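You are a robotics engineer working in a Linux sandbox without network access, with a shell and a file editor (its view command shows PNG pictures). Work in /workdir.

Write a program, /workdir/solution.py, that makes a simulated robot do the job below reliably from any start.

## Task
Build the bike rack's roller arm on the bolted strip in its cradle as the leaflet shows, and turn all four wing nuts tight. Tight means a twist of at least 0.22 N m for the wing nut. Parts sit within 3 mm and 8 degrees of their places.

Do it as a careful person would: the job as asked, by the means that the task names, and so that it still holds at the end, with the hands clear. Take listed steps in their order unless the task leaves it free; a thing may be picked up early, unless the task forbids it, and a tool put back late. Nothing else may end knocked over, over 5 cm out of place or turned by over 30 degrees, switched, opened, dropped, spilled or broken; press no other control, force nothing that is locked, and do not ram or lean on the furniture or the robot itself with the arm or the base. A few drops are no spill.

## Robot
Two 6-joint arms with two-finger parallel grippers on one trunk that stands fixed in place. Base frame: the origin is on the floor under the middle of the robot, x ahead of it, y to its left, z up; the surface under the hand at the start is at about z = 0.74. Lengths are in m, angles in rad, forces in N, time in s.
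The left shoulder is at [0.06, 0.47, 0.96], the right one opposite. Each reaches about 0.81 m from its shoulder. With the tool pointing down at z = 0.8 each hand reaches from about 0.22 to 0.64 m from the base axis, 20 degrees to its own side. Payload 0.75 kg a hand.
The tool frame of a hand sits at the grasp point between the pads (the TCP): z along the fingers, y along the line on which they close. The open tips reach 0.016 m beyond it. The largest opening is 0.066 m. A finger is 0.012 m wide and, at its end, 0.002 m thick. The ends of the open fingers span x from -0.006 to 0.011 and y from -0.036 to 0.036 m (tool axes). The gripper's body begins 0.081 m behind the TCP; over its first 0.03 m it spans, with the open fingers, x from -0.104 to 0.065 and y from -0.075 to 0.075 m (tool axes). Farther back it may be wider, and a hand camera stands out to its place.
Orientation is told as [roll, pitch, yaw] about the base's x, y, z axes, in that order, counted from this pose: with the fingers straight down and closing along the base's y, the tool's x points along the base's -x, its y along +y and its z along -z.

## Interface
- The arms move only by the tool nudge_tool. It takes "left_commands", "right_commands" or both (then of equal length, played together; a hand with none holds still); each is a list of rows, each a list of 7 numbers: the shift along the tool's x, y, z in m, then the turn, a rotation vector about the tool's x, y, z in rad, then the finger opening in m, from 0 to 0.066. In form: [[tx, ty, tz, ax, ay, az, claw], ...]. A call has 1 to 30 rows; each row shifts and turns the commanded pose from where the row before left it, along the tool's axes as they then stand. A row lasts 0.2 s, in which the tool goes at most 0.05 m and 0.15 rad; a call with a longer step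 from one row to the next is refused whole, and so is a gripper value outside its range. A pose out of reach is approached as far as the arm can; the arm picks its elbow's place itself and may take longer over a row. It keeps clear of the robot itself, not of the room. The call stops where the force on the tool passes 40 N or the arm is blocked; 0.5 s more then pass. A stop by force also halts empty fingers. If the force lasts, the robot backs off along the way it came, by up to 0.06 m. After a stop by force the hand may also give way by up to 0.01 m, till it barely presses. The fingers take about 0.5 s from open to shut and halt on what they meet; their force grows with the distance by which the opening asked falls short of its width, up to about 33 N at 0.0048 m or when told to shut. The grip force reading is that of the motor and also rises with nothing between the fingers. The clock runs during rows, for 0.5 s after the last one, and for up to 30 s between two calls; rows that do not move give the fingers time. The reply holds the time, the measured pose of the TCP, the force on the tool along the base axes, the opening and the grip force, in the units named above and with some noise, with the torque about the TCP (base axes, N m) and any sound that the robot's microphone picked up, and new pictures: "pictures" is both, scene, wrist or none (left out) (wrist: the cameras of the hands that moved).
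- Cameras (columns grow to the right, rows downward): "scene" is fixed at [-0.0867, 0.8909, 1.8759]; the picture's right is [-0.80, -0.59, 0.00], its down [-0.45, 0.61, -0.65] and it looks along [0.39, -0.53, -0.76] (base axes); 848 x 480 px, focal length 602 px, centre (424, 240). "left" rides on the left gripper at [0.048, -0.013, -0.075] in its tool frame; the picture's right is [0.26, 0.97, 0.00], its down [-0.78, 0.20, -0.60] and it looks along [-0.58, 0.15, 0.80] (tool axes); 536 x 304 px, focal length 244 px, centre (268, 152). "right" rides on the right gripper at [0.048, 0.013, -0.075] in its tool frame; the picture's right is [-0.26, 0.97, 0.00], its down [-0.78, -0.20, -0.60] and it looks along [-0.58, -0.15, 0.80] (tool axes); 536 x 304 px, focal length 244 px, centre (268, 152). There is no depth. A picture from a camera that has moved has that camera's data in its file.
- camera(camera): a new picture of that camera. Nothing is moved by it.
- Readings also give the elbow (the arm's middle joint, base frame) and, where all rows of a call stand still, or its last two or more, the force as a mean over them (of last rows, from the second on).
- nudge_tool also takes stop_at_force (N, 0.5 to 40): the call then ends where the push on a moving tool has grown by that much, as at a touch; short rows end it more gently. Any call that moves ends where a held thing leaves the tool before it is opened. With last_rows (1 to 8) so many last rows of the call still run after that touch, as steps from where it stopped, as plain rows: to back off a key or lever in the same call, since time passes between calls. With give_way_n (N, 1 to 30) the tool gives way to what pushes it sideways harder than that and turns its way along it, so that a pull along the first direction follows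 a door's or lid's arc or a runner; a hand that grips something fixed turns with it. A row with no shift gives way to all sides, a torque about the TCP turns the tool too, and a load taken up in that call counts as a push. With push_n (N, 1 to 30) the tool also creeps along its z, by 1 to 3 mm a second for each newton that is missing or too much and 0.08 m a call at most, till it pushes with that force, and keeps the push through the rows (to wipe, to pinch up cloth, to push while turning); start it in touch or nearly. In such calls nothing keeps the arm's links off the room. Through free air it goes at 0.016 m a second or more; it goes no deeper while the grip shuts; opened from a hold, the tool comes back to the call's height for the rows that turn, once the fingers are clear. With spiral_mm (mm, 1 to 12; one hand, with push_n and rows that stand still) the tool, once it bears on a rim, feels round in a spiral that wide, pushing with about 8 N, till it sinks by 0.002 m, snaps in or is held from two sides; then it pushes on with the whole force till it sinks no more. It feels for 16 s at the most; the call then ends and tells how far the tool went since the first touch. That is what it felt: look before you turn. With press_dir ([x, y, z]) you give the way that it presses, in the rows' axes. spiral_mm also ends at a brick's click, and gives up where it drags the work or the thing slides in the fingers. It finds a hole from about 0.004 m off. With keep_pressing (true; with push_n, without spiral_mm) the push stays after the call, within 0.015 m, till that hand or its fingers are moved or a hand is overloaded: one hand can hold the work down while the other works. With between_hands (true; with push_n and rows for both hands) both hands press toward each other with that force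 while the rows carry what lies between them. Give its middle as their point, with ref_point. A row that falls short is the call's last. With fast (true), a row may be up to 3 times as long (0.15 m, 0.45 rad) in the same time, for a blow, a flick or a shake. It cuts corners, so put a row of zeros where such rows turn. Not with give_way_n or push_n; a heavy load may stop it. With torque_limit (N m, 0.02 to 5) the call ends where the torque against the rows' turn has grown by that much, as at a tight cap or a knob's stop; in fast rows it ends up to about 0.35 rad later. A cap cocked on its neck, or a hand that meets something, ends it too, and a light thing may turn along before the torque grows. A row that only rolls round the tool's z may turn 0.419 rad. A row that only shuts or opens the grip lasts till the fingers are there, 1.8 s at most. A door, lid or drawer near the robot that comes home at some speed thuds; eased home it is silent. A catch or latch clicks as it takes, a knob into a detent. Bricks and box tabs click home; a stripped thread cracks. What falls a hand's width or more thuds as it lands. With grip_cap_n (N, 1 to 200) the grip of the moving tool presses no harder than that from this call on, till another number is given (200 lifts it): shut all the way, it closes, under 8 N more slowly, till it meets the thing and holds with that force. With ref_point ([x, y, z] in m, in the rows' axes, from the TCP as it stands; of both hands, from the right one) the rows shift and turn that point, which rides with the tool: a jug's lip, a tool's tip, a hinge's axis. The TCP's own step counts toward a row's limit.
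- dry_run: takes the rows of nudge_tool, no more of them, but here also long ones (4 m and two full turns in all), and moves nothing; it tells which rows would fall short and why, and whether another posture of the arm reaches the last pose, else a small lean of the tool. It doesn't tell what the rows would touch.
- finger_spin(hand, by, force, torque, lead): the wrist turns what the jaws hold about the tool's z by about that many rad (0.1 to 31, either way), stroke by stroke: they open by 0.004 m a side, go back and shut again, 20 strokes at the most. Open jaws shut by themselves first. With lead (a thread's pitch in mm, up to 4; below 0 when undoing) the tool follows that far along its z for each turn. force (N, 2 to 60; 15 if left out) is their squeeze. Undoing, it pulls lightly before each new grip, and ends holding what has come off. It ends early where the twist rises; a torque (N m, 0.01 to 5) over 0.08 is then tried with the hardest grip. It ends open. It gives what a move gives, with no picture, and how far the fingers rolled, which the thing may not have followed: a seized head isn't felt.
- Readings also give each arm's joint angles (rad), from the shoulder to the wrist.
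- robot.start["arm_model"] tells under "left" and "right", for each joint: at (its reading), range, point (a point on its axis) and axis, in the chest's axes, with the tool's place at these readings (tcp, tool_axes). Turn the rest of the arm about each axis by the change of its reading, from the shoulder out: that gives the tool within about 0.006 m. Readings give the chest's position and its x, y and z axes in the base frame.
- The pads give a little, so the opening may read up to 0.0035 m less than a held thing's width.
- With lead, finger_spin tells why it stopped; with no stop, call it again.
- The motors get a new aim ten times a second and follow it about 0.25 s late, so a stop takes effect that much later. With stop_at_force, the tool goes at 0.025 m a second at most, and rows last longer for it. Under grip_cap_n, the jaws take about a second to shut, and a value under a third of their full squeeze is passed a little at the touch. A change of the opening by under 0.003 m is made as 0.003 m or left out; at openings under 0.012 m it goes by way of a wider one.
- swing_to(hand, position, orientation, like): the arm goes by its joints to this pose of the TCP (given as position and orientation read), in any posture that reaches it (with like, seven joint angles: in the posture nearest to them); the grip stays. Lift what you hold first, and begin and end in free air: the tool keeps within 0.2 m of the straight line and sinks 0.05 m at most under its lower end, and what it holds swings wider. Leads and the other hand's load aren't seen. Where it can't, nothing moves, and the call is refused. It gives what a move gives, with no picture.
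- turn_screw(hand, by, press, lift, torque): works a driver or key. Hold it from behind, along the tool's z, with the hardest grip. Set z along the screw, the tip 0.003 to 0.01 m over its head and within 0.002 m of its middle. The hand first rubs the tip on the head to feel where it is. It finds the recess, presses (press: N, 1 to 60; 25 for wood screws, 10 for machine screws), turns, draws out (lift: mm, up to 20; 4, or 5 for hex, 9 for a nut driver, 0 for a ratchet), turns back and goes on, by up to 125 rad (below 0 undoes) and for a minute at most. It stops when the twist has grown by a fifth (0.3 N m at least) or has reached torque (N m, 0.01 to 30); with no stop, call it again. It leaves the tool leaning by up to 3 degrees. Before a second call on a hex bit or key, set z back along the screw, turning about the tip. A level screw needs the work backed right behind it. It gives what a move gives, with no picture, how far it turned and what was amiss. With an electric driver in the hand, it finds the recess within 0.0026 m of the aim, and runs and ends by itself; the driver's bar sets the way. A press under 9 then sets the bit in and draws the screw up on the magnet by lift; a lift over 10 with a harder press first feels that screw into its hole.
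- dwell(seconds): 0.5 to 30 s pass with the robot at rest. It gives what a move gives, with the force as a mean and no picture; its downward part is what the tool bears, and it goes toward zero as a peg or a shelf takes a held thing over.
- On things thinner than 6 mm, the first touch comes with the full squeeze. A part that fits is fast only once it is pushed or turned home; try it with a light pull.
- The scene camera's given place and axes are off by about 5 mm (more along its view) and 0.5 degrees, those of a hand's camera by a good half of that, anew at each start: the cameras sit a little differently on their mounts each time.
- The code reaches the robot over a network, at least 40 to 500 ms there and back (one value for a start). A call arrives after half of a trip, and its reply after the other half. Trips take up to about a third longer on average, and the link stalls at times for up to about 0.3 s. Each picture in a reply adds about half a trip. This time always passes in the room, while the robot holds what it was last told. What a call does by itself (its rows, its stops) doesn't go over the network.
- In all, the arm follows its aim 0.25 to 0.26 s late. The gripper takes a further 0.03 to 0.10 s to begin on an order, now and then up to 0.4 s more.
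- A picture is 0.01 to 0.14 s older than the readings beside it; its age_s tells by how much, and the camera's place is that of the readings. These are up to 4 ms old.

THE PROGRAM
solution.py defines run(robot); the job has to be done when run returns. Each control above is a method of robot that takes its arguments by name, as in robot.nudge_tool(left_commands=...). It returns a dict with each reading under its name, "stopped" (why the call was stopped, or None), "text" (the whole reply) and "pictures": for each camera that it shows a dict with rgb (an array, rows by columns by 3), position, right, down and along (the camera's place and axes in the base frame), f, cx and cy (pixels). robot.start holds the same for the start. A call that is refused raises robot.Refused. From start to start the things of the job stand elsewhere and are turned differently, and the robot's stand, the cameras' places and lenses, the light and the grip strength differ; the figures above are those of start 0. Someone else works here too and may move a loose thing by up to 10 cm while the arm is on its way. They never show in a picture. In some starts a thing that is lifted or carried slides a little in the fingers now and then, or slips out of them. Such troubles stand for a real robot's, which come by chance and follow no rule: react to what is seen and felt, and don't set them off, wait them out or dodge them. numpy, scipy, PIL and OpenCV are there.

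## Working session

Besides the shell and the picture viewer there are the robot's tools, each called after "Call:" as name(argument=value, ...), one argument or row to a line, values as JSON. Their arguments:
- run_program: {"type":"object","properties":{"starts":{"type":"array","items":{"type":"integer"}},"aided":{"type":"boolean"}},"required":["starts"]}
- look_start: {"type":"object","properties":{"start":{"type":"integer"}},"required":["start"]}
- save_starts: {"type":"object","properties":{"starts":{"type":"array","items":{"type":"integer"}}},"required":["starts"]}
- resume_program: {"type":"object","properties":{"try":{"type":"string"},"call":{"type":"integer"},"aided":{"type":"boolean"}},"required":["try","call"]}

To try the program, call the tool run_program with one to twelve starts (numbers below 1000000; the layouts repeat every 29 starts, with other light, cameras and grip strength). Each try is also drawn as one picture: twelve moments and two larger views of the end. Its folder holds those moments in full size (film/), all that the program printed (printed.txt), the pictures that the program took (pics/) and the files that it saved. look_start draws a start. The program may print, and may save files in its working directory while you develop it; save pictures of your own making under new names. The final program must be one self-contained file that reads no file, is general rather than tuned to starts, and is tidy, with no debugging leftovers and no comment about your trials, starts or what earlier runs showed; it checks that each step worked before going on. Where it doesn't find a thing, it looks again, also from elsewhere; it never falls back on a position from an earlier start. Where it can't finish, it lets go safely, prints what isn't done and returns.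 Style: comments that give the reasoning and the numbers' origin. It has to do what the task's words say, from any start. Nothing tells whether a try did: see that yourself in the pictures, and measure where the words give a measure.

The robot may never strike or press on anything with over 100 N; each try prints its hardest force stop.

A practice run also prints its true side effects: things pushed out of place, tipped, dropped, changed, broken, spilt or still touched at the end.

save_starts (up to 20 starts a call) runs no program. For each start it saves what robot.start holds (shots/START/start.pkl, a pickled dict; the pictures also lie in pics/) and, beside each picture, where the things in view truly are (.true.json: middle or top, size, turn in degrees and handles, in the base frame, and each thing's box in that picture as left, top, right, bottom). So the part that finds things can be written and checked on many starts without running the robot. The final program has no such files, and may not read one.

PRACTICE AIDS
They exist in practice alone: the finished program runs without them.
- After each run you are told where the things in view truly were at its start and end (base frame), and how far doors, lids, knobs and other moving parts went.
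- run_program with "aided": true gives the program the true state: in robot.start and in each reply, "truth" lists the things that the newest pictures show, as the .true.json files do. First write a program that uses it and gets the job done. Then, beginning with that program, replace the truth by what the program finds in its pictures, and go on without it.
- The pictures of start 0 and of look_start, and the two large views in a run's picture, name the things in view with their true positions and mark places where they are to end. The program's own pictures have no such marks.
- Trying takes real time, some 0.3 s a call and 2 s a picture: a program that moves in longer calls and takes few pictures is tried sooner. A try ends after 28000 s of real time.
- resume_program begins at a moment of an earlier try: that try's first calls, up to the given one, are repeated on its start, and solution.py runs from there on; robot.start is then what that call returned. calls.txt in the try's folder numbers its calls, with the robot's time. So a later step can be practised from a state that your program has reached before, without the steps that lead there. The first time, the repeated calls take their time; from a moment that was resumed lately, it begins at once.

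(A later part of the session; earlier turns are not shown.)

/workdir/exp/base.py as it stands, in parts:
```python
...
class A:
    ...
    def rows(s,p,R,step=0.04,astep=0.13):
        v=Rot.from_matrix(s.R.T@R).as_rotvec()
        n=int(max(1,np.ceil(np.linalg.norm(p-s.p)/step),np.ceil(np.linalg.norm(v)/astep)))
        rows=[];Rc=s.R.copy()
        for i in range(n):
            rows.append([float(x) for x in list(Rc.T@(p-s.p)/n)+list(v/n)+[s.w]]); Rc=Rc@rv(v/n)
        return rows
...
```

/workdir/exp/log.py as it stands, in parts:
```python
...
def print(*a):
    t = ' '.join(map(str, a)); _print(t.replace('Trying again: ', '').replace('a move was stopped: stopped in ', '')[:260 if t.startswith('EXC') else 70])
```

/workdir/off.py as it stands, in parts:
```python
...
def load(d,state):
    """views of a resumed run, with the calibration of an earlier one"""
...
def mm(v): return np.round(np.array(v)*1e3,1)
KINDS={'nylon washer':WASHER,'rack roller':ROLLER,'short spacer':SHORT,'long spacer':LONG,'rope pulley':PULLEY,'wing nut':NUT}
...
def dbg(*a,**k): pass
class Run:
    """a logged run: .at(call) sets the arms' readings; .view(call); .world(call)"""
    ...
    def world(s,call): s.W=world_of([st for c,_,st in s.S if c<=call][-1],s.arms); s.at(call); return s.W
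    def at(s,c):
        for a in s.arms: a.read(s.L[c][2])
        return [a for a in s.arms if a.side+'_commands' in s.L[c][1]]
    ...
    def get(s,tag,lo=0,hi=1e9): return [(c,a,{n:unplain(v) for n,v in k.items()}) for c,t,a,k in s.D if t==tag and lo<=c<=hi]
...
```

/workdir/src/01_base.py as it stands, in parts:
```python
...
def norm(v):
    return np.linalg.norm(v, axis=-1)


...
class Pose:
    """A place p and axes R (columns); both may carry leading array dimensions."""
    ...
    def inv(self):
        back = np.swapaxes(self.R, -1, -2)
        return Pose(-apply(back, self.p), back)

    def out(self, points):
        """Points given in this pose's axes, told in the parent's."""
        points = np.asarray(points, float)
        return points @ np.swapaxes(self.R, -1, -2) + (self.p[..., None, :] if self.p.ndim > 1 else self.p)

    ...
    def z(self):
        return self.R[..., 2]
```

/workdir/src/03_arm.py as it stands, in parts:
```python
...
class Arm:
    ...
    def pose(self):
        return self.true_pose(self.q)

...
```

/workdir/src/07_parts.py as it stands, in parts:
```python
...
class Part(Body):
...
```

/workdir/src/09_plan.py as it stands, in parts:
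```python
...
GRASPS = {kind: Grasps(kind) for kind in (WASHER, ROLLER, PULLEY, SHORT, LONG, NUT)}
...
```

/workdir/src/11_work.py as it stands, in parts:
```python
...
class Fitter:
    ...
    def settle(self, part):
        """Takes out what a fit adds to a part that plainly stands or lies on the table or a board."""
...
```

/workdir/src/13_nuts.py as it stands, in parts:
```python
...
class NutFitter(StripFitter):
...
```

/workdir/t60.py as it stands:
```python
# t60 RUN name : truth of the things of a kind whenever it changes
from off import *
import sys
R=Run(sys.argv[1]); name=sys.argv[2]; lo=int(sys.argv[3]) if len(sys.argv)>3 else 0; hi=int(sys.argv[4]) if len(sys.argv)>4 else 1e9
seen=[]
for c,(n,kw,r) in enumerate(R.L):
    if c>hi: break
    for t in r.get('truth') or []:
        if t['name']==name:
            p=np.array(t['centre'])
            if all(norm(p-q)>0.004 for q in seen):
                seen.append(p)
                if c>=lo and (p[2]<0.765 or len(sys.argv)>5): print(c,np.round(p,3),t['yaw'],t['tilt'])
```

```bash
cd /workdir; cat off.py | head -60; python3 t60.py 031_start27 "wing nut" | tail -12; python3 - <<'E'
from off import *
R=Run('031_start27')
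calls=[i for i in range(750,770) if R.L[i][2].get('pictures')]; print(calls)
ims=[R.L[i][2]['pictures']['right']['rgb'] for i in calls[:4]]
cv2.imwrite('pics/v.png',np.vstack([np.hstack(ims[:2]),np.hstack(ims[2:4])])[...,::-1])
for c in range(748,756): 
    n,kw,r=R.L[c]; print(c,n,len(kw.get('right_commands',[])),r.get('right_position'),r.get('right_width'),r.get('stopped'))
E
```

```text
# offline harness: rebuilds arms and views from a log
import pickle,glob,time
for f in sorted(glob.glob('/workdir/src/*.py')): exec(compile(open(f).read(),f,'exec'))
from dev import tile
np.set_printoptions(precision=4,suppress=True,linewidth=190)
class Fake: pass
def replay(d):
    L=pickle.load(open(d+'/log.pkl','rb')); r=Fake(); r.start=L[0][2]
    arms=[Arm(r,s) for s in('left','right')]; V=[]; T={}
    for i,(n,kw,rep) in enumerate(L):
        if 'left_position' in rep:
            for a in arms: a.read(rep)
        for t in rep.get('truth',[]): T[(t['name'],tuple(t['centre']))]=t
        for a in arms:
            if i and a.side in rep.get('pictures',{}):
                v=View(a,rep['pictures'][a.side]); v.call=i; v.truth=rep.get('truth'); V.append(v)
    return L,arms,V,list(T.values())
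def wire(im,v,P,col=(255,0,255),s=1,closed=True):
    if (v.camera.into(P)[:,2]<.01).any(): return
    cv2.polylines(im,[np.round(((v.project(P)+.5)*s-.5)*16).astype(np.int32)],closed,col,1,cv2.LINE_AA,4)
def dots(im,uv,col=(255,0,255),s=1):
    for u in uv: cv2.circle(im,tuple(np.round((u+.5)*s-.5).astype(int)),0,col,-1)
def load(d,state):
    """views of a resumed run, with the calibration of an earlier one"""
    S=pickle.load(open(state+'/state.pkl','rb')); L=pickle.load(open(d+'/log.pkl','rb'))
    r=Fake(); r.start=pickle.load(open('/workdir/shots/%d/start.pkl'%(int(state.split('_start')[1])),'rb'))
    arms=[Arm(r,s) for s in('left','right')]; V=[]
    for a,e in zip(arms,S['errors']): a.error=e
    for i,(n,kw,rep) in enumerate(L):
        if 'left_position' in rep:
            for a in arms: a.read(rep)
        for a in arms:
            if i and a.side in rep.get('pictures',{}):
                v=View(a,rep['pictures'][a.side]); v.call=i; v.truth=rep.get('truth'); V.append(v)
    B=Bench(arms); B.ends=True; B.places=S['places']; B.bleed=S['bleed']
    return arms,B,Pose(*S['G']),V
def show(v,bodies,at,half=40,s=4,cols=((255,0,255),(0,255,0),(0,255,255))):
    c=np.round(v.project(at)).astype(int); M=np.float32([[s,0,-(c[0]-half)*s+(s-1)/2],[0,s,-(c[1]-half)*s+(s-1)/2]])
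    im=cv2.warpAffine(np.ascontiguousarray(v.rgb),M,(2*half*s,2*half*s),flags=cv2.INTER_CUBIC)
    for k,b in enumerate(bodies):
        uv=v.project(b.pose.out(b.shape.points[b.shape.contour(b.pose.into(v.camera.p))]))
        for u in uv[sample(v.free,uv)>.5]: cv2.circle(im,tuple(np.round(M@[*u,1]).astype(int)),1 if s>3 else 0,cols[k%len(cols)],-1)
    return np.ascontiguousarray(im[::-1,::-1])
def mm(v): return np.round(np.array(v)*1e3,1)
KINDS={'nylon washer':WASHER,'rack roller':ROLLER,'short spacer':SHORT,'long spacer':LONG,'rope pulley':PULLEY,'wing nut':NUT}
def survey_dir(s): return glob.glob('/workdir/runs/01[789]_start%d'%s)[0]
def cal(s,pics=True):
    """calibrated survey of layout s: arms, bench, views, truth (centres in my frame)"""
    d=survey_dir(s); S=pickle.load(open(d+'/state.pkl','rb')); c='/workdir/cache/%d.pkl'%s
    import os
    if not os.path.exists(c):
        L,arms,V,T=replay(d); B=Bench(arms); B.ends=True; B.places=S['places']; B.bleed=S['bleed']
        for a,e in zip(arms,S['errors']): a.error=e
        for v in V: v.update()
        B.adjust(V,(3,2),arms=False,moved=())
        for a in arms: a.robot=None; a.reply=None
        G=Pose(*S['G'])
        for t in T: t['true']=t['centre']; t['centre']=G.out(t['centre'])
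        os.makedirs('/workdir/cache',exist_ok=True)
        pickle.dump(dict(T=T,views=[(v.arm.side,v.width,v.q,v.play,v.rgb,v.f,v.centre) for v in V],start={k:v for k,v in L[0][2].items()}),open(c,'wb'))
0 [0.425 0.519 0.757] -4.0 90
0 [0.254 0.53  0.757] -96.0 90
0 [ 0.461 -0.294  0.757] 167.0 90
0 [ 0.471 -0.341  0.757] 12.0 90
493 [ 0.47  -0.327  0.761] -26.0 9
528 [ 0.308 -0.018  0.76 ] -30.0 0
530 [ 0.31  -0.018  0.753] -30.0 1
723 [ 0.457 -0.293  0.757] 169.0 90
732 [ 0.26  -0.069  0.76 ] -164.0 15
734 [ 0.258 -0.069  0.753] -165.0 15
735 [ 0.26  -0.072  0.751] -165.0 0
[759, 762, 766, 768]
748 nudge_tool 1 [0.2571, -0.069, 0.7586] 0.0366 None
749 nudge_tool 3 [0.2576, -0.0687, 0.7675] 0.0366 None
750 nudge_tool 2 [0.2564, -0.0691, 0.7969] 0.0366 None
751 nudge_tool 6 [0.2564, -0.0694, 0.9331] 0.0366 None
752 nudge_tool 16 [0.4142, -0.1191, 0.9422] 0.036 None
753 nudge_tool 1 [0.415, -0.12, 0.9409] 0.0 stopped in row 1 (right hand): the held thing left the tool; the commanded pose is now the measured one
754 nudge_tool 1 [0.4154, -0.1199, 0.9412] 0.0119 None
755 nudge_tool 2 [0.4146, -0.1201, 0.9658] 0.0119 None
```

View /workdir/pics/v.png

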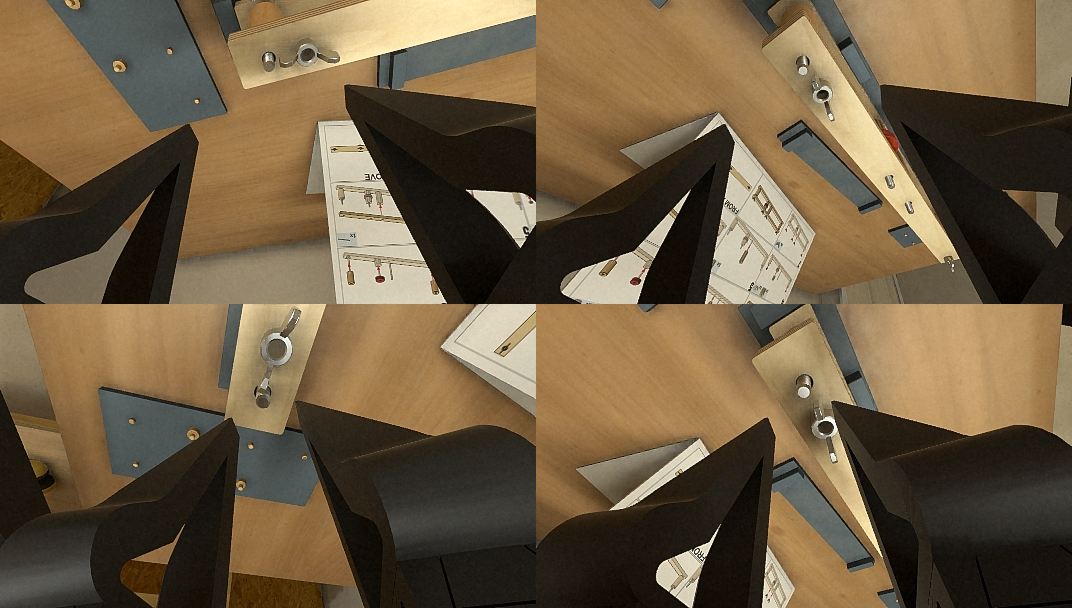

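```bash
cd /workdir; cat src/10_find.py; sed -n 1,60p src/05_bench.py
```

```text
# ---------------------------------------------------------------- finding things

def evidence(view, kind):
    """How much each pixel looks like this kind of part. The limits are those of the parts' tints against the
    table's in many pictures: nylon and steel are grey, plywood is striped, the roller yellower, the pulley red."""
    if kind is PULLEY:
        return ramp(-view.green, 0.1, 0.25)
    if kind is ROLLER:
        return ramp(view.green, 0.003, 0.022) * ramp(-view.blue, -0.3, -0.18)
    texture = blur(norm(np.dstack(np.gradient(np.log(blur(view.rgb, 0.5).mean(2) + 6)))), 1.5)
    busy = ramp(texture / np.percentile(texture[view.free > 0], 30), 1.9, 4.8)
    if kind is WASHER:
        return ramp(view.light, 0.1, 0.35) * ramp(view.blue, 0.38, 0.5) * ramp(-view.blue, -0.85, -0.75)
    if kind is NUT:
        return np.maximum(busy, ramp(view.light, 0.1, 0.35)) * ramp(view.blue, 0.2, 0.4) * ramp(-view.blue, -0.85, -0.74)
    return busy * ramp(-view.blue, -0.5, -0.38) * ramp(view.green, -0.08, -0.04)


def interior(kind):
    """Points that fill a part, short of its faces."""
    points = np.random.default_rng(0).uniform(-1, 1, (6000, 3)) * np.abs(kind.shape.corners).max(0)
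    return points[np.min([solid.gap(points) for solid in kind.shape.solids], 0) < -0.0008][:60]


INTERIORS = {kind: interior(kind) for kind in GRASPS}


def nut_score(fit, views):
    """How surely a fit on the top strip shows a nut: over 0.53 for a nut, under 0.47 for the bare bolt."""
    inside = fit.pose.out(INTERIORS[NUT])
    return fit.share + 0.3 * np.mean([sample(evidence(view, NUT).astype(np.float32), view.project(inside)).mean() for view in views])


def guesses(kind, foot):
    """The poses in which a part may be met over a point of a board or of the table."""
    yaws = about(2, np.arange(12) * np.pi / 6)
    turns = [yaws[0]]
    if kind is NUT:     # upright; on a wing's edge; on the side of its hub and one wing; on both wing tips; with these down over a board's edge
        turns = [*yaws[:6]] + [yaw @ about(1, tilt) @ about(2, roll) for yaw in yaws for tilt, roll in
                               ((0.8, np.pi / 2), (np.pi / 2, -0.33), (np.pi / 2, 0.33), (2.04, 0), (2.4, 0))]
    if kind in (SHORT, PULLEY):         # leaning on a peg or on a board's edge
        turns += [yaw @ about(1, 0.35) for yaw in yaws[::2]]
    if kind in (SHORT, ROLLER, LONG):
        turns += [yaw @ about(0, np.pi / 2) for yaw in yaws[:6]]
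    poses = [resting(kind, foot, turned) for turned in turns]
    return poses + [poses[0].shifted(COLLAR * UP)] * (kind in (WASHER, PULLEY))          # on a peg's collar


class Search:
    """Finds loose parts in some views: first by their colours, where all views agree, then by their edges."""

    def __init__(self, world, views):
        self.world, self.views = world, views
        self.evidence = functools.cache(lambda view, kind: evidence(view, kind).astype(np.float32))
        fixed = [body for body in world.bodies() if body not in world.boards + world.loose]
        self.open = {}
        for view in views:
            covered = np.any([view.covers(body) for body in fixed], 0)
            # The boards' own edges and pegs would pass for parts.
            plates, pegs = (np.any([view.outline(board.pose.out(solid.corners)) for board in world.boards
                                    for solid in board.shape.solids[which]], 0) for which in (slice(1), slice(1, None)))
            doubtful = (grown(plates, 3) & grown(~plates, 3)) | grown(pegs, 1)
            self.open[view] = view.free * ~grown(covered, 3) * np.where(doubtful, 0.1, 1).astype(np.float32)

    def agreement(self, kind, points, views):
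        """The mean evidence for points; near views count most, and what few views see counts less."""
        total = weights = 0
        for view in views:
            uv = view.project(points)
            weight = sample(self.open[view], uv) * np.minimum((0.33 / norm(points - view.camera.p)) ** 3, 1.5)
            total, weights = total + weight * sample(self.evidence(view, kind), uv), weights + weight
        return total / (weights + 0.15)

    def spots(self, kind, middle, reach):
        """Places that may hold such a part, the likeliest first."""
        step = 0.004
        cells = np.stack(np.meshgrid(*[np.arange(-r, r, step) for r in reach], 0.0, indexing="ij"), -1)[:, :, 0] + [*middle[:2], 0]
        height = 0.753 if kind is NUT else 0.757 if kind.length < 0.02 else 0.762
        score = blur(self.agreement(kind, cells + height * UP, self.views), 0.2 * kind.width / step)
        # The table begins 0.25 m in front of the cradle; what lies on the floor beyond it is of no account.
        score[self.world.cradle.pose.into(cells)[..., 0] < -0.235] = 0
        peaks = (score > 0.2) & (score >= cv2.dilate(score, np.ones((7, 7), np.uint8)))
        return cells[peaks][np.argsort(-score[peaks])] + height * UP

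    def nearest(self, point, count=5):
        seen = [view for view in self.views if sample(self.open[view], view.project(point + 0.01 * CORNERS)).mean() > 0.5]
        return sorted(seen, key=lambda view: norm(view.camera.p - point))[:count]

    def judge(self, kind, fit, views):
        """From 0 to 1: edges along the contour, the right colour inside, and resting on something."""
        colour = self.agreement(kind, fit.pose.out(INTERIORS[kind]), views).mean()
        skin = fit.pose.out(kind.skin)
        under = (skin[:, 2] - self.world.floor(skin)).min()
        return fit.share * ramp(colour, 0.15, 0.65) ** 0.5 * (1 - 0.5 * ramp(-under, 0.002, 0.008) - 0.5 * ramp(under, 0.009, 0.02))

    def part_at(self, kind, spot, others):
        """The part of this kind that best explains the views round a spot."""
        views = self.nearest(spot)
        if not views:
            return None
        foot = np.r_[spot[:2], self.world.floor(spot)]
        shifts = np.array([[x, y, 0] for x in np.linspace(-1, 1, 9) for y in np.linspace(-1, 1, 9)]) * 0.45 * kind.shape.radius
        starts = []
        for pose in guesses(kind, foot):
            fill = self.agreement(kind, pose.out(INTERIORS[kind]) + shifts[:, None], views).mean(1)
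            starts.append((fill.max(), pose.shifted(shifts[fill.argmax()])))
        starts.sort(key=lambda start: -start[0])
        unsure = [slide(0.004), slide(0.002, [UP]), twist(0.16), twist(0.12, np.eye(3)[:2])]
        fits = [Fit(Part(kind, pose), views, unsure, others, 1000, 1) for _, pose in starts[:30 if kind is NUT else 7]]
        fits.sort(key=lambda fit: -self.judge(kind, fit, views))
        fits = [Fit(Part(kind, fit.pose), views, [0.6 * way for way in unsure], others, 500, 2) for fit in fits[:4]]
        best = max(fits, key=lambda fit: self.judge(kind, fit, views))
        part = Part(kind, best.pose)
        part.score, part.views = self.judge(kind, best, views), views
        return part

    def parts(self, wanted, middle, reach, known=()):
        """Up to the wanted number of each kind. Those that are easiest to tell come first; each then hides what is behind it."""
        found = []
        for kinds in ((PULLEY,), (WASHER,), (ROLLER, LONG, SHORT), (NUT,)):
            taken, rivals = list(known) + found, []
            for kind in kinds:
                spots = [spot for spot in self.spots(kind, middle, reach) if all(part.gap(spot[None], 1)[0] > 0.003 for part in taken)]
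                rivals += [self.part_at(kind, spot, taken) for spot in spots[:2 * wanted[kind] + 4 if wanted[kind] else 0]]
            for part in sorted(filter(None, rivals), key=lambda part: -part.score):
                inside = part.pose.out(INTERIORS[part.kind])
                apart = all((other.gap(inside, 1) < 0).mean() < 0.1 and norm(other.pose.p - part.pose.p) > 0.015 for other in list(known) + found)
                if part.score > 0.3 and apart and sum(other.kind is part.kind for other in found) < wanted[part.kind]:
                    found.append(part)
        return found


def find_leaflet(world, views):
    """The leaflet's stand, from its white face against the table in front of it and beside it."""
    white = [blur(ramp(view.light, 0.1, 0.35) * ramp(view.blue, 0.3, 0.45), 2) for view in views]
    face = [[0.52 * h, y, TABLE + h] for h in (0.012, 0.05, 0.1) for y in np.linspace(-0.2, 0.2, 7)]
    ground = [[-0.012, y, TABLE] for y in np.linspace(-0.2, 0.2, 7)] + [[0.52 * h, y, TABLE + h] for h in (0.012, 0.05, 0.1) for y in (-0.225, 0.225)]

    def contrast(places):
        points = Pose(places * [1, 1, 0], about(2, places[:, 2])).out(face + ground)
        total = weights = 0
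        for view, image in zip(views, white):
            uv = view.project(points)
            total, weights = total + sample(image * view.free, uv), weights + sample(view.free, uv)
        mean = total / (weights + 0.3)
        return mean[:, :len(face)].mean(1) - mean[:, len(face):].mean(1)

    place = world.bench.places[CRADLE] + [0.25, 0, 0]
    for span in ([0.15, 0.4, 0.45], [0.03, 0.05, 0.1]):
        places = place + np.stack(np.meshgrid(*[np.linspace(-s, s, 17) for s in span]), -1).reshape(-1, 3)
        score = contrast(places)
        place = places[score.argmax()]
    if score.max() < 0.25:
        raise Trouble("the leaflet is not to be seen")
    return Body(LEAFLET_SHAPE, Pose(place * [1, 1, 0], about(2, place[2])))


def look_pose(arm, target, facing, distance, tilt, lowest=0.925):
    """A tool pose that shows a point clear of the fingers, which is 19 degrees from the middle of the picture.
    The tool leans outward as far as its reach needs; unless told otherwise, it stays above the bolts."""
    ray = arm.mount.R @ unit([0, -0.336, 1])
    outward = np.cross(unit((target - arm.shoulder) * [1, 1, 0]), UP)
    for lean in np.arange(0, 0.7, 0.05):
        tool = turn(lean * outward) @ about(2, facing) @ about(1, -tilt) @ TOOL_DOWN
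        pose = Pose(target - tool @ (distance * ray + arm.mount.p), tool)
        if arm.room(pose) > 0.02 and pose.p[2] > lowest:
            return pose
    return None


def survey(arms, offset):
    """Calibrates both arms on the fixtures, and gives the world with the views that were taken of it.
    `offset` shifts all viewpoints sideways."""
    bench, views = Bench(arms), []

    def visit(arm, poses):
        taken = []
        for pose in filter(None, poses):
            arm.swing(pose.shifted([0, offset * arm.sign, 0]))
            taken.append(look(arm))
        arm.swing(parking(arm))
        return taken

    for arm in arms:
        arm.error = np.zeros(len(ERROR_SIZE))
        arm.swing(parking(arm))
    # Nothing is known yet, so the first looks are from over the leaflet's height. Their many wrist poses tell its offsets apart.
    for arm in arms:
        own = visit(arm, [Pose((x, arm.sign * y, 1.05), about(2, arm.sign * facing) @ about(1, -tilt) @ TOOL_DOWN)
                          for x, y, facing, tilt in ((0.3, 0.22, 0, 0), (0.42, 0.22, 0, 0), (0.46, 0.42, 0, 0.2),
                                                     (0.33, 0.48, -0.9, 0), (0.45, 0.45, -1.57, 0), (0.4, 0.2, 1.2, 0))])
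        bench.mounts[arm] = fit_mount(arm, own)
        bench.rough_wrist(arm, own)
        views += own
    bench.locate(views)
    bench.adjust(views, (10, 6, 3, 2))
    # Closer looks at each peg board and at each half of the cradle, placed from the cradle's middle.
    for arm in arms:
        views += visit(arm, [look_pose(arm, np.r_[bench.places[CRADLE, :2] + (x, arm.sign * y), 0.755], arm.sign * facing, 0.29, tilt)
                             for x, y, facing, tilt in ((-0.165, 0.39, 0, 0), (-0.025, 0.39, 0, 0), (0.115, 0.39, 0, 0),
                                                        (0.05, 0.48, -1.5, 0), (-0.05, 0.27, -1.5, 0), (-0.1, 0.36, 1.0, 0.2),
                                                        (0.02, 0.22, 0, -0.15), (0.03, 0.16, -0.8, 0.1), (0.02, 0.03, -0.4, 0.2))])
    bench.adjust(views, (5, 3, 2))
    # The long edges have brought both arms into one frame. Only now can the strips' ends be trusted, one seen by each arm.
    bench.locate(views)
    bench.ends = True
    if not any(bench.adjust(views, (10, 6, 3, 2)) > 0.8 and bench.ends_fit(views) for _ in range(3)):
        raise Trouble("the pictures do not agree on where the fixtures are")
    world = World(arms, bench)
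    world.others.append(find_leaflet(world, views))
    return world, views


# ---------------------------------------------------------------- the bench and the calibration

# Sizes as measured in pictures. Heights count from a table at 0.74; its true height goes into the
# calibration. Each fixture has its own axes, y along the strips.
TABLE, BOARD_TOP, STRIP_TOP, BOLT_TOP = 0.74, 0.749, 0.783, 0.88
STRIP = np.array([0.0381, 0.5334, 0.015])
BOLT_Y = np.array([0.2415, 0.0, -0.07, -0.2415])
CRADLE, SPARE, LEFT_BOARD, RIGHT_BOARD = range(4)          # SPARE: the top strip on its rest


def block(fixture, kind, x, y, size_x, size_y, foot, top):
    return fixture, kind, np.array([x, y, (foot + top) / 2]), np.array([size_x, size_y, top - foot]) / 2


BLOCKS = ([block(CRADLE, "strip", 0, 0, *STRIP[:2], 0.768, STRIP_TOP),
           block(CRADLE, "plate", 0, 0, 0.075, 0.58, TABLE, 0.76),
           block(SPARE, "strip", 0, 0, *STRIP[:2], 0.761, 0.776),
           block(SPARE, "stop", 0, 0, 0.05, 0.3, TABLE, 0.746),
           block(LEFT_BOARD, "plate", 0, 0, 0.28, 0.125, TABLE, BOARD_TOP),
           block(RIGHT_BOARD, "plate", 0, 0, 0.28, 0.125, TABLE, BOARD_TOP)]
          + [block(CRADLE, "stop", 0, y, 0.05, 0.016, 0.76, 0.78) for y in (-0.276, 0.276)]
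          + [block(CRADLE, "stop", x, y, 0.014, 0.05, 0.76, 0.78) for x in (-0.027, 0.027) for y in (-0.165, 0.165)]
          + [block(SPARE, "stop", 0, y, 0.044, 0.02, 0.746, 0.761) for y in (-0.135, 0.135)]
          + [block(CRADLE, "bolt", 0, y, 0.008, 0.008, STRIP_TOP, BOLT_TOP) for y in BOLT_Y])
PLAY_SIZE = np.array([0.002, 0.002, 0.002, 0.0006, 0.0006, 0.0008])


def rim(half, spacing):
    """Points round a box's top, with the level normal that points outward."""
    points, normals = [], []
    for k in (0, 1):
        count = max(2, int(2 * half[1 - k] / spacing))
        for side in (-1, 1):
            normal = side * np.eye(3)[k]
            along = ((np.arange(count) + 0.5) / count * 2 - 1)[:, None] * np.eye(3)[1 - k]
            points.append((normal + along + UP) * half)
            normals.append(np.tile(normal, (count, 1)))
    return np.vstack(points), np.vstack(normals)


def find_edges(view, image, points, normals, alongs, reach, fingers=False):
    """Seeks, within `reach` pixels across each model edge, where the image falls fastest on the way out.
    Gives the pixels found, the picture's normals there, and the steps relative to the bright side (0: not seen)."""
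    uv = view.project(points)
    tangent = unit(view.project(points + 1e-4 * alongs) - uv)
    across = tangent[:, ::-1] * [1, -1]
    across *= np.sign(dot(view.project(points + 1e-4 * normals) - uv, across))[:, None]
    offsets = np.arange(-reach - 1, reach + 1.01, 0.5)
    line = uv[:, None] + across[:, None] * offsets[:, None]
    profile = sum(sample(image, line + k * tangent[:, None]) for k in (-1, 0, 1))
    fall = (profile[:, :-4] - profile[:, 4:]) / (np.abs(profile).max(1, keepdims=True) + 3)
    best = fall.argmax(1)
    inner = np.clip(best, 1, fall.shape[1] - 2)
    a, b, c = (fall[np.arange(len(fall)), inner + k] for k in (-1, 0, 1))
    offset = offsets[inner + 2] + 0.25 * np.clip((a - c) / (a - 2 * b + c - 1e-9), -1, 1)
    seen = (best == inner) & (fingers | (sample(view.free, line).min(1) > 0.99))
    return uv + across * offset[:, None], across, b * seen
```

```bash
cd /workdir; cat src/06_fit.py; cat src/04_view.py
```

```text
# ---------------------------------------------------------------- fitting a shape to edges in pictures

def slide(size, ways=np.eye(3)[:2]):
    """Ways in which a pose is unsure: each row a turn vector and a shift of one standard deviation."""
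    return np.c_[np.zeros((len(ways), 3)), size * np.array(ways)]


def twist(size, ways=(UP,)):
    return np.c_[size * np.array(ways), np.zeros((len(ways), 3))]


def moved(pose, change):
    return pose.turned(change[:3]).shifted(change[3:])


class Trace:
    """The edges that some pictures show across a body's contour, up to `reach` pixels to either side."""

    STEP = 0.5

    def __init__(self, body, views, reach, others=(), most=160):
        shape, pose = body.shape, body.pose
        self.offsets = np.arange(-reach, reach + 0.01, self.STEP)
        slopes, profiles, holes = [np.zeros((0, 6))], [np.zeros((0, len(self.offsets), 2))], [np.zeros(0, bool)]
        for view in views:
            eye = view.camera.p
            shown = shape.contour(pose.into(eye))
            points = pose.out(shape.points[shown])
            keep = sample(view.free, view.project(points)) > 0.99
            for other in others:
                keep[keep] = ~other.hides(eye, points[keep] + 0.002 * unit(eye - points[keep]))
            shown = shown[keep]
            shown = shown[np.linspace(0, len(shown) - 1, min(most, len(shown))).astype(int)]
            points = pose.out(shape.points[shown])
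            uv, local = view.project(points), view.camera.into(points)
            tangent = unit(view.project(points + 1e-4 * shape.along[shown] @ pose.R.T) - uv)
            across = tangent[:, ::-1] * [1, -1]
            line = uv[:, None] + across[:, None] * np.arange(-reach - 1, reach + 1.01, self.STEP)[:, None]
            colour = sum(sample(view.smooth, line + k * tangent[:, None]) for k in (-1.2, 0, 1.2)) / 3
            change, mean = colour[:, 4:] - colour[:, :-4], (colour[:, 4:] + colour[:, :-4]) / 2 + 10
            # Shading changes only the brightness, so a change of hue counts for more.
            hue = change - dot(change, unit(mean))[..., None] * unit(mean)
            size = np.sqrt(dot(change, change) + 8 * dot(hue, hue)) * (sample(view.free, line)[:, 2:-2] > 0.5)
            profiles.append(np.dstack([size, size / norm(mean)]))
            slope = (np.c_[across, -dot(across, local[:, :2]) / local[:, 2]] * view.f / local[:, 2:]) @ view.camera.R.T
            slopes.append(np.c_[np.cross(points - pose.p, slope), slope])
            holes.append(shape.hole[shown])
        self.slope, self.hole, g = np.vstack(slopes), np.concatenate(holes), np.vstack(profiles)
        a, b, c, contrast = g[:, :-2, 0], g[:, 1:-1, 0], g[:, 2:, 0], g[:, 1:-1, 1]
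        strength = np.where((b > a) & (b >= c), ramp(contrast, 0.025, 0.1) * (0.6 + 0.4 * ramp(contrast, 0.1, 0.5)), 0)
        place = self.offsets[1:-1] + self.STEP / 2 * np.clip((a - c) / (a - 2 * b + c - 1e-9), -1, 1)
        best = np.argsort(-strength, 1)[:, :2 + int(reach / 2)]
        self.place, self.strength = np.take_along_axis(place, best, 1), np.take_along_axis(strength, best, 1)

    def match(self, offsets, sigma):
        return self.strength * np.exp(-0.5 * ((self.place - offsets[..., None]) / sigma) ** 2)

    def scores(self, changes, sigma):
        """For many changes of pose: by how much the contour meets edges more than it would by chance."""
        table = self.match(self.offsets[:, None], sigma).max(-1).T
        table = np.pad(table - table.mean(1, keepdims=True), ((0, 0), (1, 1)))
        cell = np.clip(np.round((changes @ self.slope.T - self.offsets[0]) / self.STEP) + 1, 0, table.shape[1] - 1)
        return table[np.arange(len(table)), cell.astype(int)].sum(-1)


class Fit:
    """A body's pose fitted to pictures. `unsure` holds the ways in which the first guess may be off
    (see slide and twist); `share` tells how much of the contour in view lies on edges."""

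    def __init__(self, body, views, unsure, others=(), tries=1500, stages=3):
        unsure = np.vstack(unsure)
        self.shape, amounts = body.shape, np.zeros(len(unsure))
        self.pose, self.share, self.count, self.doubt = body.pose, 0.0, 0, unsure.T @ unsure
        distance = min(norm(view.camera.p - body.pose.p) for view in views)
        size = norm(unsure[:, 3:]).max() + min(body.shape.radius, 0.04) * norm(unsure[:, :3]).max()
        reach = int(np.clip(2.2 * size * views[0].f / distance, 4, 22))
        for stage in range(stages):
            trace = Trace(Body(self.shape, self.pose), views, reach, others)
            self.count = len(trace.slope)
            if self.count < 8:
                return
            slope, step, sigma = trace.slope @ unsure.T, np.zeros(len(unsure)), max(1.0, reach / 8)
            if stage == 0:
                guesses = np.random.default_rng(0).normal(size=(tries, len(unsure))) * 1.2
                guesses[0] = 0
                score = trace.scores(guesses @ unsure, 1.3 * sigma) - 0.005 * self.count * dot(guesses, guesses)
                steps = guesses[np.argsort(-score)[:4]]
            else:
                steps = step[None]
            # Mean shift: each point is drawn to the edges near it. Neighbouring points err alike,
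            # so against the first guess each counts as good to 1.5 pixels only.
            for width in (1.3 * sigma, sigma, sigma, 0.8 * sigma, 0.8 * sigma):
                match = trace.match(steps @ slope.T, width)
                weight = match.max(-1) / 1.5 ** 2
                target = (match ** 2 * trace.place).sum(-1) / ((match ** 2).sum(-1) + 1e-30)
                matrix = np.einsum("hn,ni,nj->hij", weight, slope, slope) + np.eye(len(unsure))
                steps = np.linalg.solve(matrix, ((weight * target) @ slope - amounts)[..., None])[..., 0]
            met = trace.match(steps @ slope.T, max(0.9, 0.6 * sigma)).max(-1)
            best = (met.mean(-1) - 0.005 * dot(steps + amounts, steps + amounts)).argmax()
            amounts += steps[best]
            self.pose, self.share = moved(self.pose, steps[best] @ unsure), met[best].mean()
            self.doubt = unsure.T @ np.linalg.inv(matrix[best]) @ unsure
            reach = max(4, reach // 2)
        self.off = norm(amounts)


# ---------------------------------------------------------------- pictures

def finger_hulls(width):
    """Two convex bodies for each finger (blade and knuckle) in the tool's axes, as the hand camera shows them."""
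    blade = [[0.008, 0.0, 0.016], [-0.0016, 0.0, 0.016], [0.008, 0.0028, 0.016], [-0.0016, 0.0028, 0.016],
             [0.019, 0.006, -0.04], [0.019, 0.028, -0.04], [0.019, 0.009, -0.07], [0.019, 0.028, -0.07],
             [-0.033, 0.009, -0.07], [-0.033, 0.03, -0.07]]
    ring = np.arange(12) * np.pi / 6
    knuckle = [[0.0145 + 0.0122 * np.cos(a), y, -0.05 + 0.0122 * np.sin(a)] for a in ring for y in (0.007, 0.033)]
    knuckle += [[0.018, 0.007, -0.08], [0.018, 0.033, -0.08]]
    return [(np.array(body) + [0, width / 2, 0]) * [1, side, 1] for side in (1, -1) for body in (blade, knuckle)]


def fingertip_lines(width):
    """Points on the three straight edges that outline each fingertip in the hand camera (tool axes, measured
    in pictures), with the outward normals and the edges' directions."""
    near, far = np.array([0.008, width / 2, 0.0157]), np.array([-0.0016, width / 2, 0.0157])
    lines = [(near, far - near, (0.2, 0.8), [0, -0.5, 1]),
             (far, [-0.36, 0.1, -1], (0.002, 0.02), [-1, -1, 0]),
             (near + [0, 0.0028, 0], [0.2, 0.446, -1], (0.002, 0.015), [1, 1, 0])]
    rows = np.array([[start + share * np.array(way), normal, unit(way)]
                     for start, way, span, normal in lines for share in np.linspace(*span, 8)])
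    return np.moveaxis(np.vstack([rows, rows * [1, -1, 1]]), 1, 0)


def sample(image, uv, outside=0.0):
    """An image's values between its pixels."""
    uv = np.asarray(uv, np.float32)
    flat = uv.reshape(-1, 2)
    rows = -(-len(flat) // 1024)
    grid = np.full((max(rows, 1) * 1024, 2), -9, np.float32)
    grid[:len(flat)] = np.clip(flat, -9, 9999)
    got = cv2.remap(image, grid.reshape(-1, 1024, 2), None, cv2.INTER_LINEAR,
                    borderMode=cv2.BORDER_CONSTANT, borderValue=(outside,) * 4)
    return got.reshape((-1,) + image.shape[2:])[:len(flat)].reshape(uv.shape[:-1] + image.shape[2:])


def blur(image, sigma):
    return cv2.GaussianBlur(image.astype(np.float32), (0, 0), sigma)


def ramp(x, low, high):
    return np.clip((x - low) / (high - low), 0, 1)


def grown(mask, pixels):
    size = 2 * pixels + 1
    return cv2.dilate(mask.astype(np.uint8), cv2.getStructuringElement(cv2.MORPH_ELLIPSE, (size, size))) > 0


class View:
    """A hand camera's picture with the arm's readings beside it."""

    def __init__(self, arm, picture):
        self.arm, self.width = arm, arm.width
        self.q = arm.inverse(camera_pose(picture) @ arm.mount.inv())
        self.rgb = np.asarray(picture["rgb"])[..., :3]
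        self.f = picture["f"]
        self.centre = np.array([picture["cx"], picture["cy"]]) - 0.5
        self.play = np.zeros(6)         # this picture's own small turn and shift of the tool (joint play)
        self.update()
        self.free = self.fingerless()
        self.smooth = blur(self.rgb, 0.7)
        self.blue, self.green, self.light = self.tints()

    def update(self):
        self.tool = self.arm.true_pose(self.q).turned(self.play[:3]).shifted(self.play[3:])
        self.camera = self.tool @ self.arm.true_mount()

    def project(self, points, camera=None):
        local = (camera or self.camera).into(points)
        return self.centre + self.f * local[..., :2] / np.maximum(local[..., 2:], 1e-4)

    def rays(self, uv):
        uv = np.asarray(uv, float)
        return np.concatenate([(uv - self.centre) / self.f, np.ones(uv.shape[:-1] + (1,))], -1) @ self.camera.R.T

    def at_height(self, uv, z):
        ray = self.rays(uv)
        return self.camera.p + ray * (z - self.camera.p[2]) / np.minimum(ray[..., 2:], -1e-3)

    def outline(self, points):
        """The mask of a convex body."""
        mask = np.zeros(self.rgb.shape[:2], np.uint8)
        points = np.asarray(points)
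        points = points[self.camera.into(points)[:, 2] > 0.004]
        if len(points) > 2:
            hull = cv2.convexHull(np.round(np.clip(self.project(points), -9e3, 9e3) * 8).astype(np.int32))
            cv2.fillConvexPoly(mask, hull, 1, cv2.LINE_8, 3)
        return mask > 0

    def covers(self, body):
        return np.any([self.outline(body.pose.out(solid.corners)) for solid in body.shape.solids], 0)

    def fingerless(self):
        """1 where no finger can be in the way; the margin covers the camera's play on its mount."""
        fingers = np.any([self.outline(self.tool.out(hull)) for hull in finger_hulls(self.width)], 0)
        dark = blur(self.rgb[..., 1], 1.0) < 0.45 * np.median(self.rgb[..., 1][~fingers])
        return (~grown(grown(fingers, 2) | (grown(fingers, 12) & dark), 2)).astype(np.float32)

    def tints(self):
        """Log colour ratios against the table's wood, which takes out exposure and colour cast."""
        log = np.log(blur(self.rgb, 0.8) + 3)
        blue, green, light = log[..., 2] - log[..., 0], log[..., 1] - log[..., 0], log[..., 1]
        wood = (self.free > 0) & (blue > -1.3) & (blue < -0.45) & (green > -0.5) & (light > 3.5)
        if wood.sum() < 200:
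            wood = self.free > 0
        wood &= blue < np.percentile(blue[wood], 25) + 0.15
        blue, green, light = (x - np.median(x[wood]) for x in (blue, green, light))
        # Along the table's own grain and shading, green rises by 0.42 of blue.
        return blue, green - 0.42 * blue, light

    def slate(self):
        return ramp(self.blue, 0.45, 0.75) * ramp(-self.light, -0.35, -0.15)

    def pale(self):
        return ramp(self.light, 0.22, 0.4) * ramp(self.blue, 0.14, 0.27) * ramp(-self.blue, -0.72, -0.6)


def look(arm):
    """A picture with the arm at rest."""
    arm.send(arm.still(1), pictures="wrist")
    return View(arm, arm.reply["pictures"][arm.side])
```

```bash
cd /workdir; cat > t84.py <<'E'
# every hold of a nut: widths, cap, slip
from off import *
import sys
n_ok={}; 
for d in sorted(sum([glob.glob('runs/%s*'%a) for a in sys.argv[1:]],[])):
    L=pickle.load(open(d+'/log.pkl','rb')); D,_=pickle.load(open(d+'/dbg.pkl','rb'))
    mv=None
    for c,t,a,k in D:
        if t=='move': mv=(a,k)
        if t=='closed' and mv[0][0]=='wing nut':
            side=mv[0][2]; at=Pose(*mv[1]['at'][1:]); tool=Pose(*mv[1]['tool'][1:]); g=tool.inv()@at
            ws=[]; slip=None; t0=L[c][2]['time_s']
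            for j in range(c,c+200):
                n,kw,r=L[j]; rows=kw.get(side+'_commands')
                if rows and rows[0][6]>0: break
                if side+'_width' in r: ws.append(round(r[side+'_width']*1e3,1))
                if ws[-1]<1 or (r.get('stopped') and 'left the tool' in r['stopped']): slip=(j-c,round(r['time_s']-t0,1),len(rows or [])); break
            key=('wing' if k['expected']<.02 else 'lying' if at.z[2]<.8 else 'up', L[c][1].get('grip_cap_n'))
            if len(ws)<3: key+=('missed',)
            n_ok.setdefault(key,[0,0]); n_ok[key][bool(slip)]+=1
            if slip: print(d[5:],c,key,'tips',mm(g.out([[0,.0193,.005],[0,-.0193,.005]]))[:,[0,2]].tolist(),ws[:4],ws[-3:],slip)
print(n_ok)
E
python3 t84.py 029 030 031
```

```text
029_start3 187 ('lying', 10) tips [[3.0, 9.7], [2.2, 15.5]] [38.1, 38.1, 38.1, 38.1] [38.1, 38.1, 17.7] (4, 7.3, 15)
029_start4 78 ('wing', 10, 'missed') tips [[-1.4, 11.3], [19.6, 6.3]] [9.3, 0.7] [9.3, 0.7] (1, 1.7, 3)
029_start4 209 ('lying', 10, 'missed') tips [[3.4, 3.8], [1.9, 15.1]] [31.2, 17.2] [31.2, 17.2] (1, 0.9, 3)
030_start12 1281 ('up', 200) tips [[-4.4, 3.6], [5.4, 9.4]] [36.5, 36.5, 36.5, 36.5] [36.5, 36.5, 0.0] (4, 7.5, 21)
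030_start14 971 ('lying', 10, 'missed') tips [[3.7, 4.2], [2.2, 15.5]] [36.5, 14.1] [36.5, 14.1] (1, 2.7, 3)
030_start16 959 ('up', 200) tips [[-1.8, 4.7], [2.8, 8.3]] [37.7, 37.7, 37.7, 37.7] [37.7, 37.7, 16.3] (23, 35.4, 7)
031_start20 489 ('lying', 200, 'missed') tips [[2.5, 11.1], [2.5, 11.1]] [35.8, 0.0] [35.8, 0.0] (1, 1.6, 3)
031_start21 730 ('lying', 10, 'missed') tips [[1.9, 14.6], [3.4, 3.3]] [37.2, 14.9] [37.2, 14.9] (1, 2.1, 3)
031_start21 757 ('lying', 200, 'missed') tips [[7.6, 13.1], [-1.4, 6.1]] [36.5, 0.0] [36.5, 0.0] (1, 1.5, 3)
031_start22 478 ('lying', 10, 'missed') tips [[3.7, 3.9], [2.2, 15.2]] [36.7, 19.0] [36.7, 19.0] (1, 2.0, 3)
031_start22 732 ('lying', 10) tips [[2.2, 15.6], [3.7, 4.3]] [37.7, 37.7, 18.2] [37.7, 37.7, 18.2] (2, 3.4, 2)
031_start24 1001 ('lying', 10) tips [[3.0, 3.6], [3.0, 15.0]] [37.0, 37.0, 37.0, 37.0] [36.7, 36.7, 5.0] (12, 19.1, 3)
031_start24 1053 ('up', 200) tips [[-2.3, 8.7], [8.3, 4.3]] [36.7, 36.7, 36.7, 36.7] [36.7, 35.5, 24.8] (14, 25.6, 1)
031_start26 765 ('lying', 200) tips [[6.4, 14.1], [-2.6, 7.1]] [36.7, 36.7, 36.7, 36.7] [36.7, 36.7, 2.3] (13, 22.7, 7)
031_start26 1294 ('lying', 200) tips [[8.0, 13.3], [-1.0, 6.4]] [37.1, 37.1, 37.1, 37.1] [37.1, 37.1, 0.0] (4, 7.6, 20)
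031_start27 492 ('lying', 10, 'missed') tips [[3.0, 9.5], [3.0, 9.5]] [37.3, 14.5] [37.3, 14.5] (1, 1.7, 3)
031_start27 748 ('up', 200) tips [[-1.9, 9.4], [7.9, 3.6]] [36.6, 36.6, 36.6, 36.6] [36.6, 36.0, 0.0] (5, 9.1, 1)
{('wing', 10): [46, 0], ('lying', 10): [49, 3], ('wing', 10, 'missed'): [0, 1], ('lying', 10, 'missed'): [8, 5], ('up', 200): [54, 4], ('up', 10): [5, 0], ('lying', 200): [7, 2], ('lying', 200, 'missed'): [0, 2]}
```

```bash
cd /workdir; sed -n '/^class Run/,$p' off.py; cat > t85.py <<'E'
# how much settle lifts parts; truth comparison
from off import *
import sys
for d in sorted(sum([glob.glob('runs/%s*'%a) for a in sys.argv[1:]],[])):
    R=Run(d[5:]); D,_=pickle.load(open(d+'/dbg.pkl','rb')); out=[]; W=R.world(100)
    for c,t,a,k in D:
        if t=='recognise' and max(k['scores'])>.3:
            kind={k.name:k for k in GRASPS}[a[0]]; pose=Pose(*k['now'][int(np.argmax(k['scores']))][1:])
            p=NutFitter(W).settle(Part(kind,pose)); up=p.pose.p[2]-pose.p[2]
            if up>.003:
                T=[x for x in R.L[c][2]['truth'] if KINDS.get(x['name']) is kind]; x=min(T,key=lambda x:norm((x['centre']-pose.p)[:2])) if T else None
                out.append('%d %s fit %.1f settled %.1f true %s'%(c,a[0][:4],1e3*(pose.p[2]-.74),1e3*(p.pose.p[2]-.74),x and round(1e3*(x['centre'][2]-.74))))
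    print(d[5:],out)
E
python3 t85.py 031 030
```

```text
class Run:
    """a logged run: .at(call) sets the arms' readings; .view(call); .world(call)"""
    def __init__(s,name):
        s.d=sorted(glob.glob('/workdir/runs/%s*'%name))[0]; s.L=pickle.load(open(s.d+'/log.pkl','rb')); s.D,s.S=pickle.load(open(s.d+'/dbg.pkl','rb'))
        r=Fake(); r.start=s.L[0][2]
        if 'left' not in r.start.get('pictures',{}) or 'arm_model' not in r.start: r.start=pickle.load(open('/workdir/shots/%s/start.pkl'%s.d.split('_start')[1],'rb'))
        s.arms=[Arm(r,x) for x in('left','right')]
        if s.S: s.world(s.S[0][0])
    def world(s,call): s.W=world_of([st for c,_,st in s.S if c<=call][-1],s.arms); s.at(call); return s.W
    def at(s,c):
        for a in s.arms: a.read(s.L[c][2])
        return [a for a in s.arms if a.side+'_commands' in s.L[c][1]]
    def view(s,c,side=None):
        s.at(c); P=s.L[c][2]['pictures']; side=side or [k for k in P if k!='scene'][0]; v=View(s.arms[side=='right'],P[side]); v.truth=s.L[c][2].get('truth'); v.call=c; return v
    def get(s,tag,lo=0,hi=1e9): return [(c,a,{n:unplain(v) for n,v in k.items()}) for c,t,a,k in s.D if t==tag and lo<=c<=hi]
    def trace(s,lo,hi,ref):
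        for c in range(lo,hi+1):
            for a in s.at(c): print(c,a.side[0],mm(a.pose.p-ref),'F',a.force,'T',a.torque,'w',mm(a.width),len(s.L[c][1][a.side+'_commands']),s.L[c][2]['stopped'] or '')
def unplain(v):
    if isinstance(v,(tuple,list)) and len(v)==3 and isinstance(v[0],str) and v[0]=='pose': return Pose(v[1],v[2])
    return [unplain(x) for x in v] if isinstance(v,list) else v
030_start12 []
030_start13 []
030_start14 []
030_start15 []
030_start16 []
030_start18 []
030_start19 []
030_start20 []
031_start20 []
031_start21 []
031_start22 []
031_start23 []
031_start24 ['1084 wing fit 8.0 settled 11.0 true 11']
031_start25 []
031_start26 []
031_start27 []
031_start28 []
```

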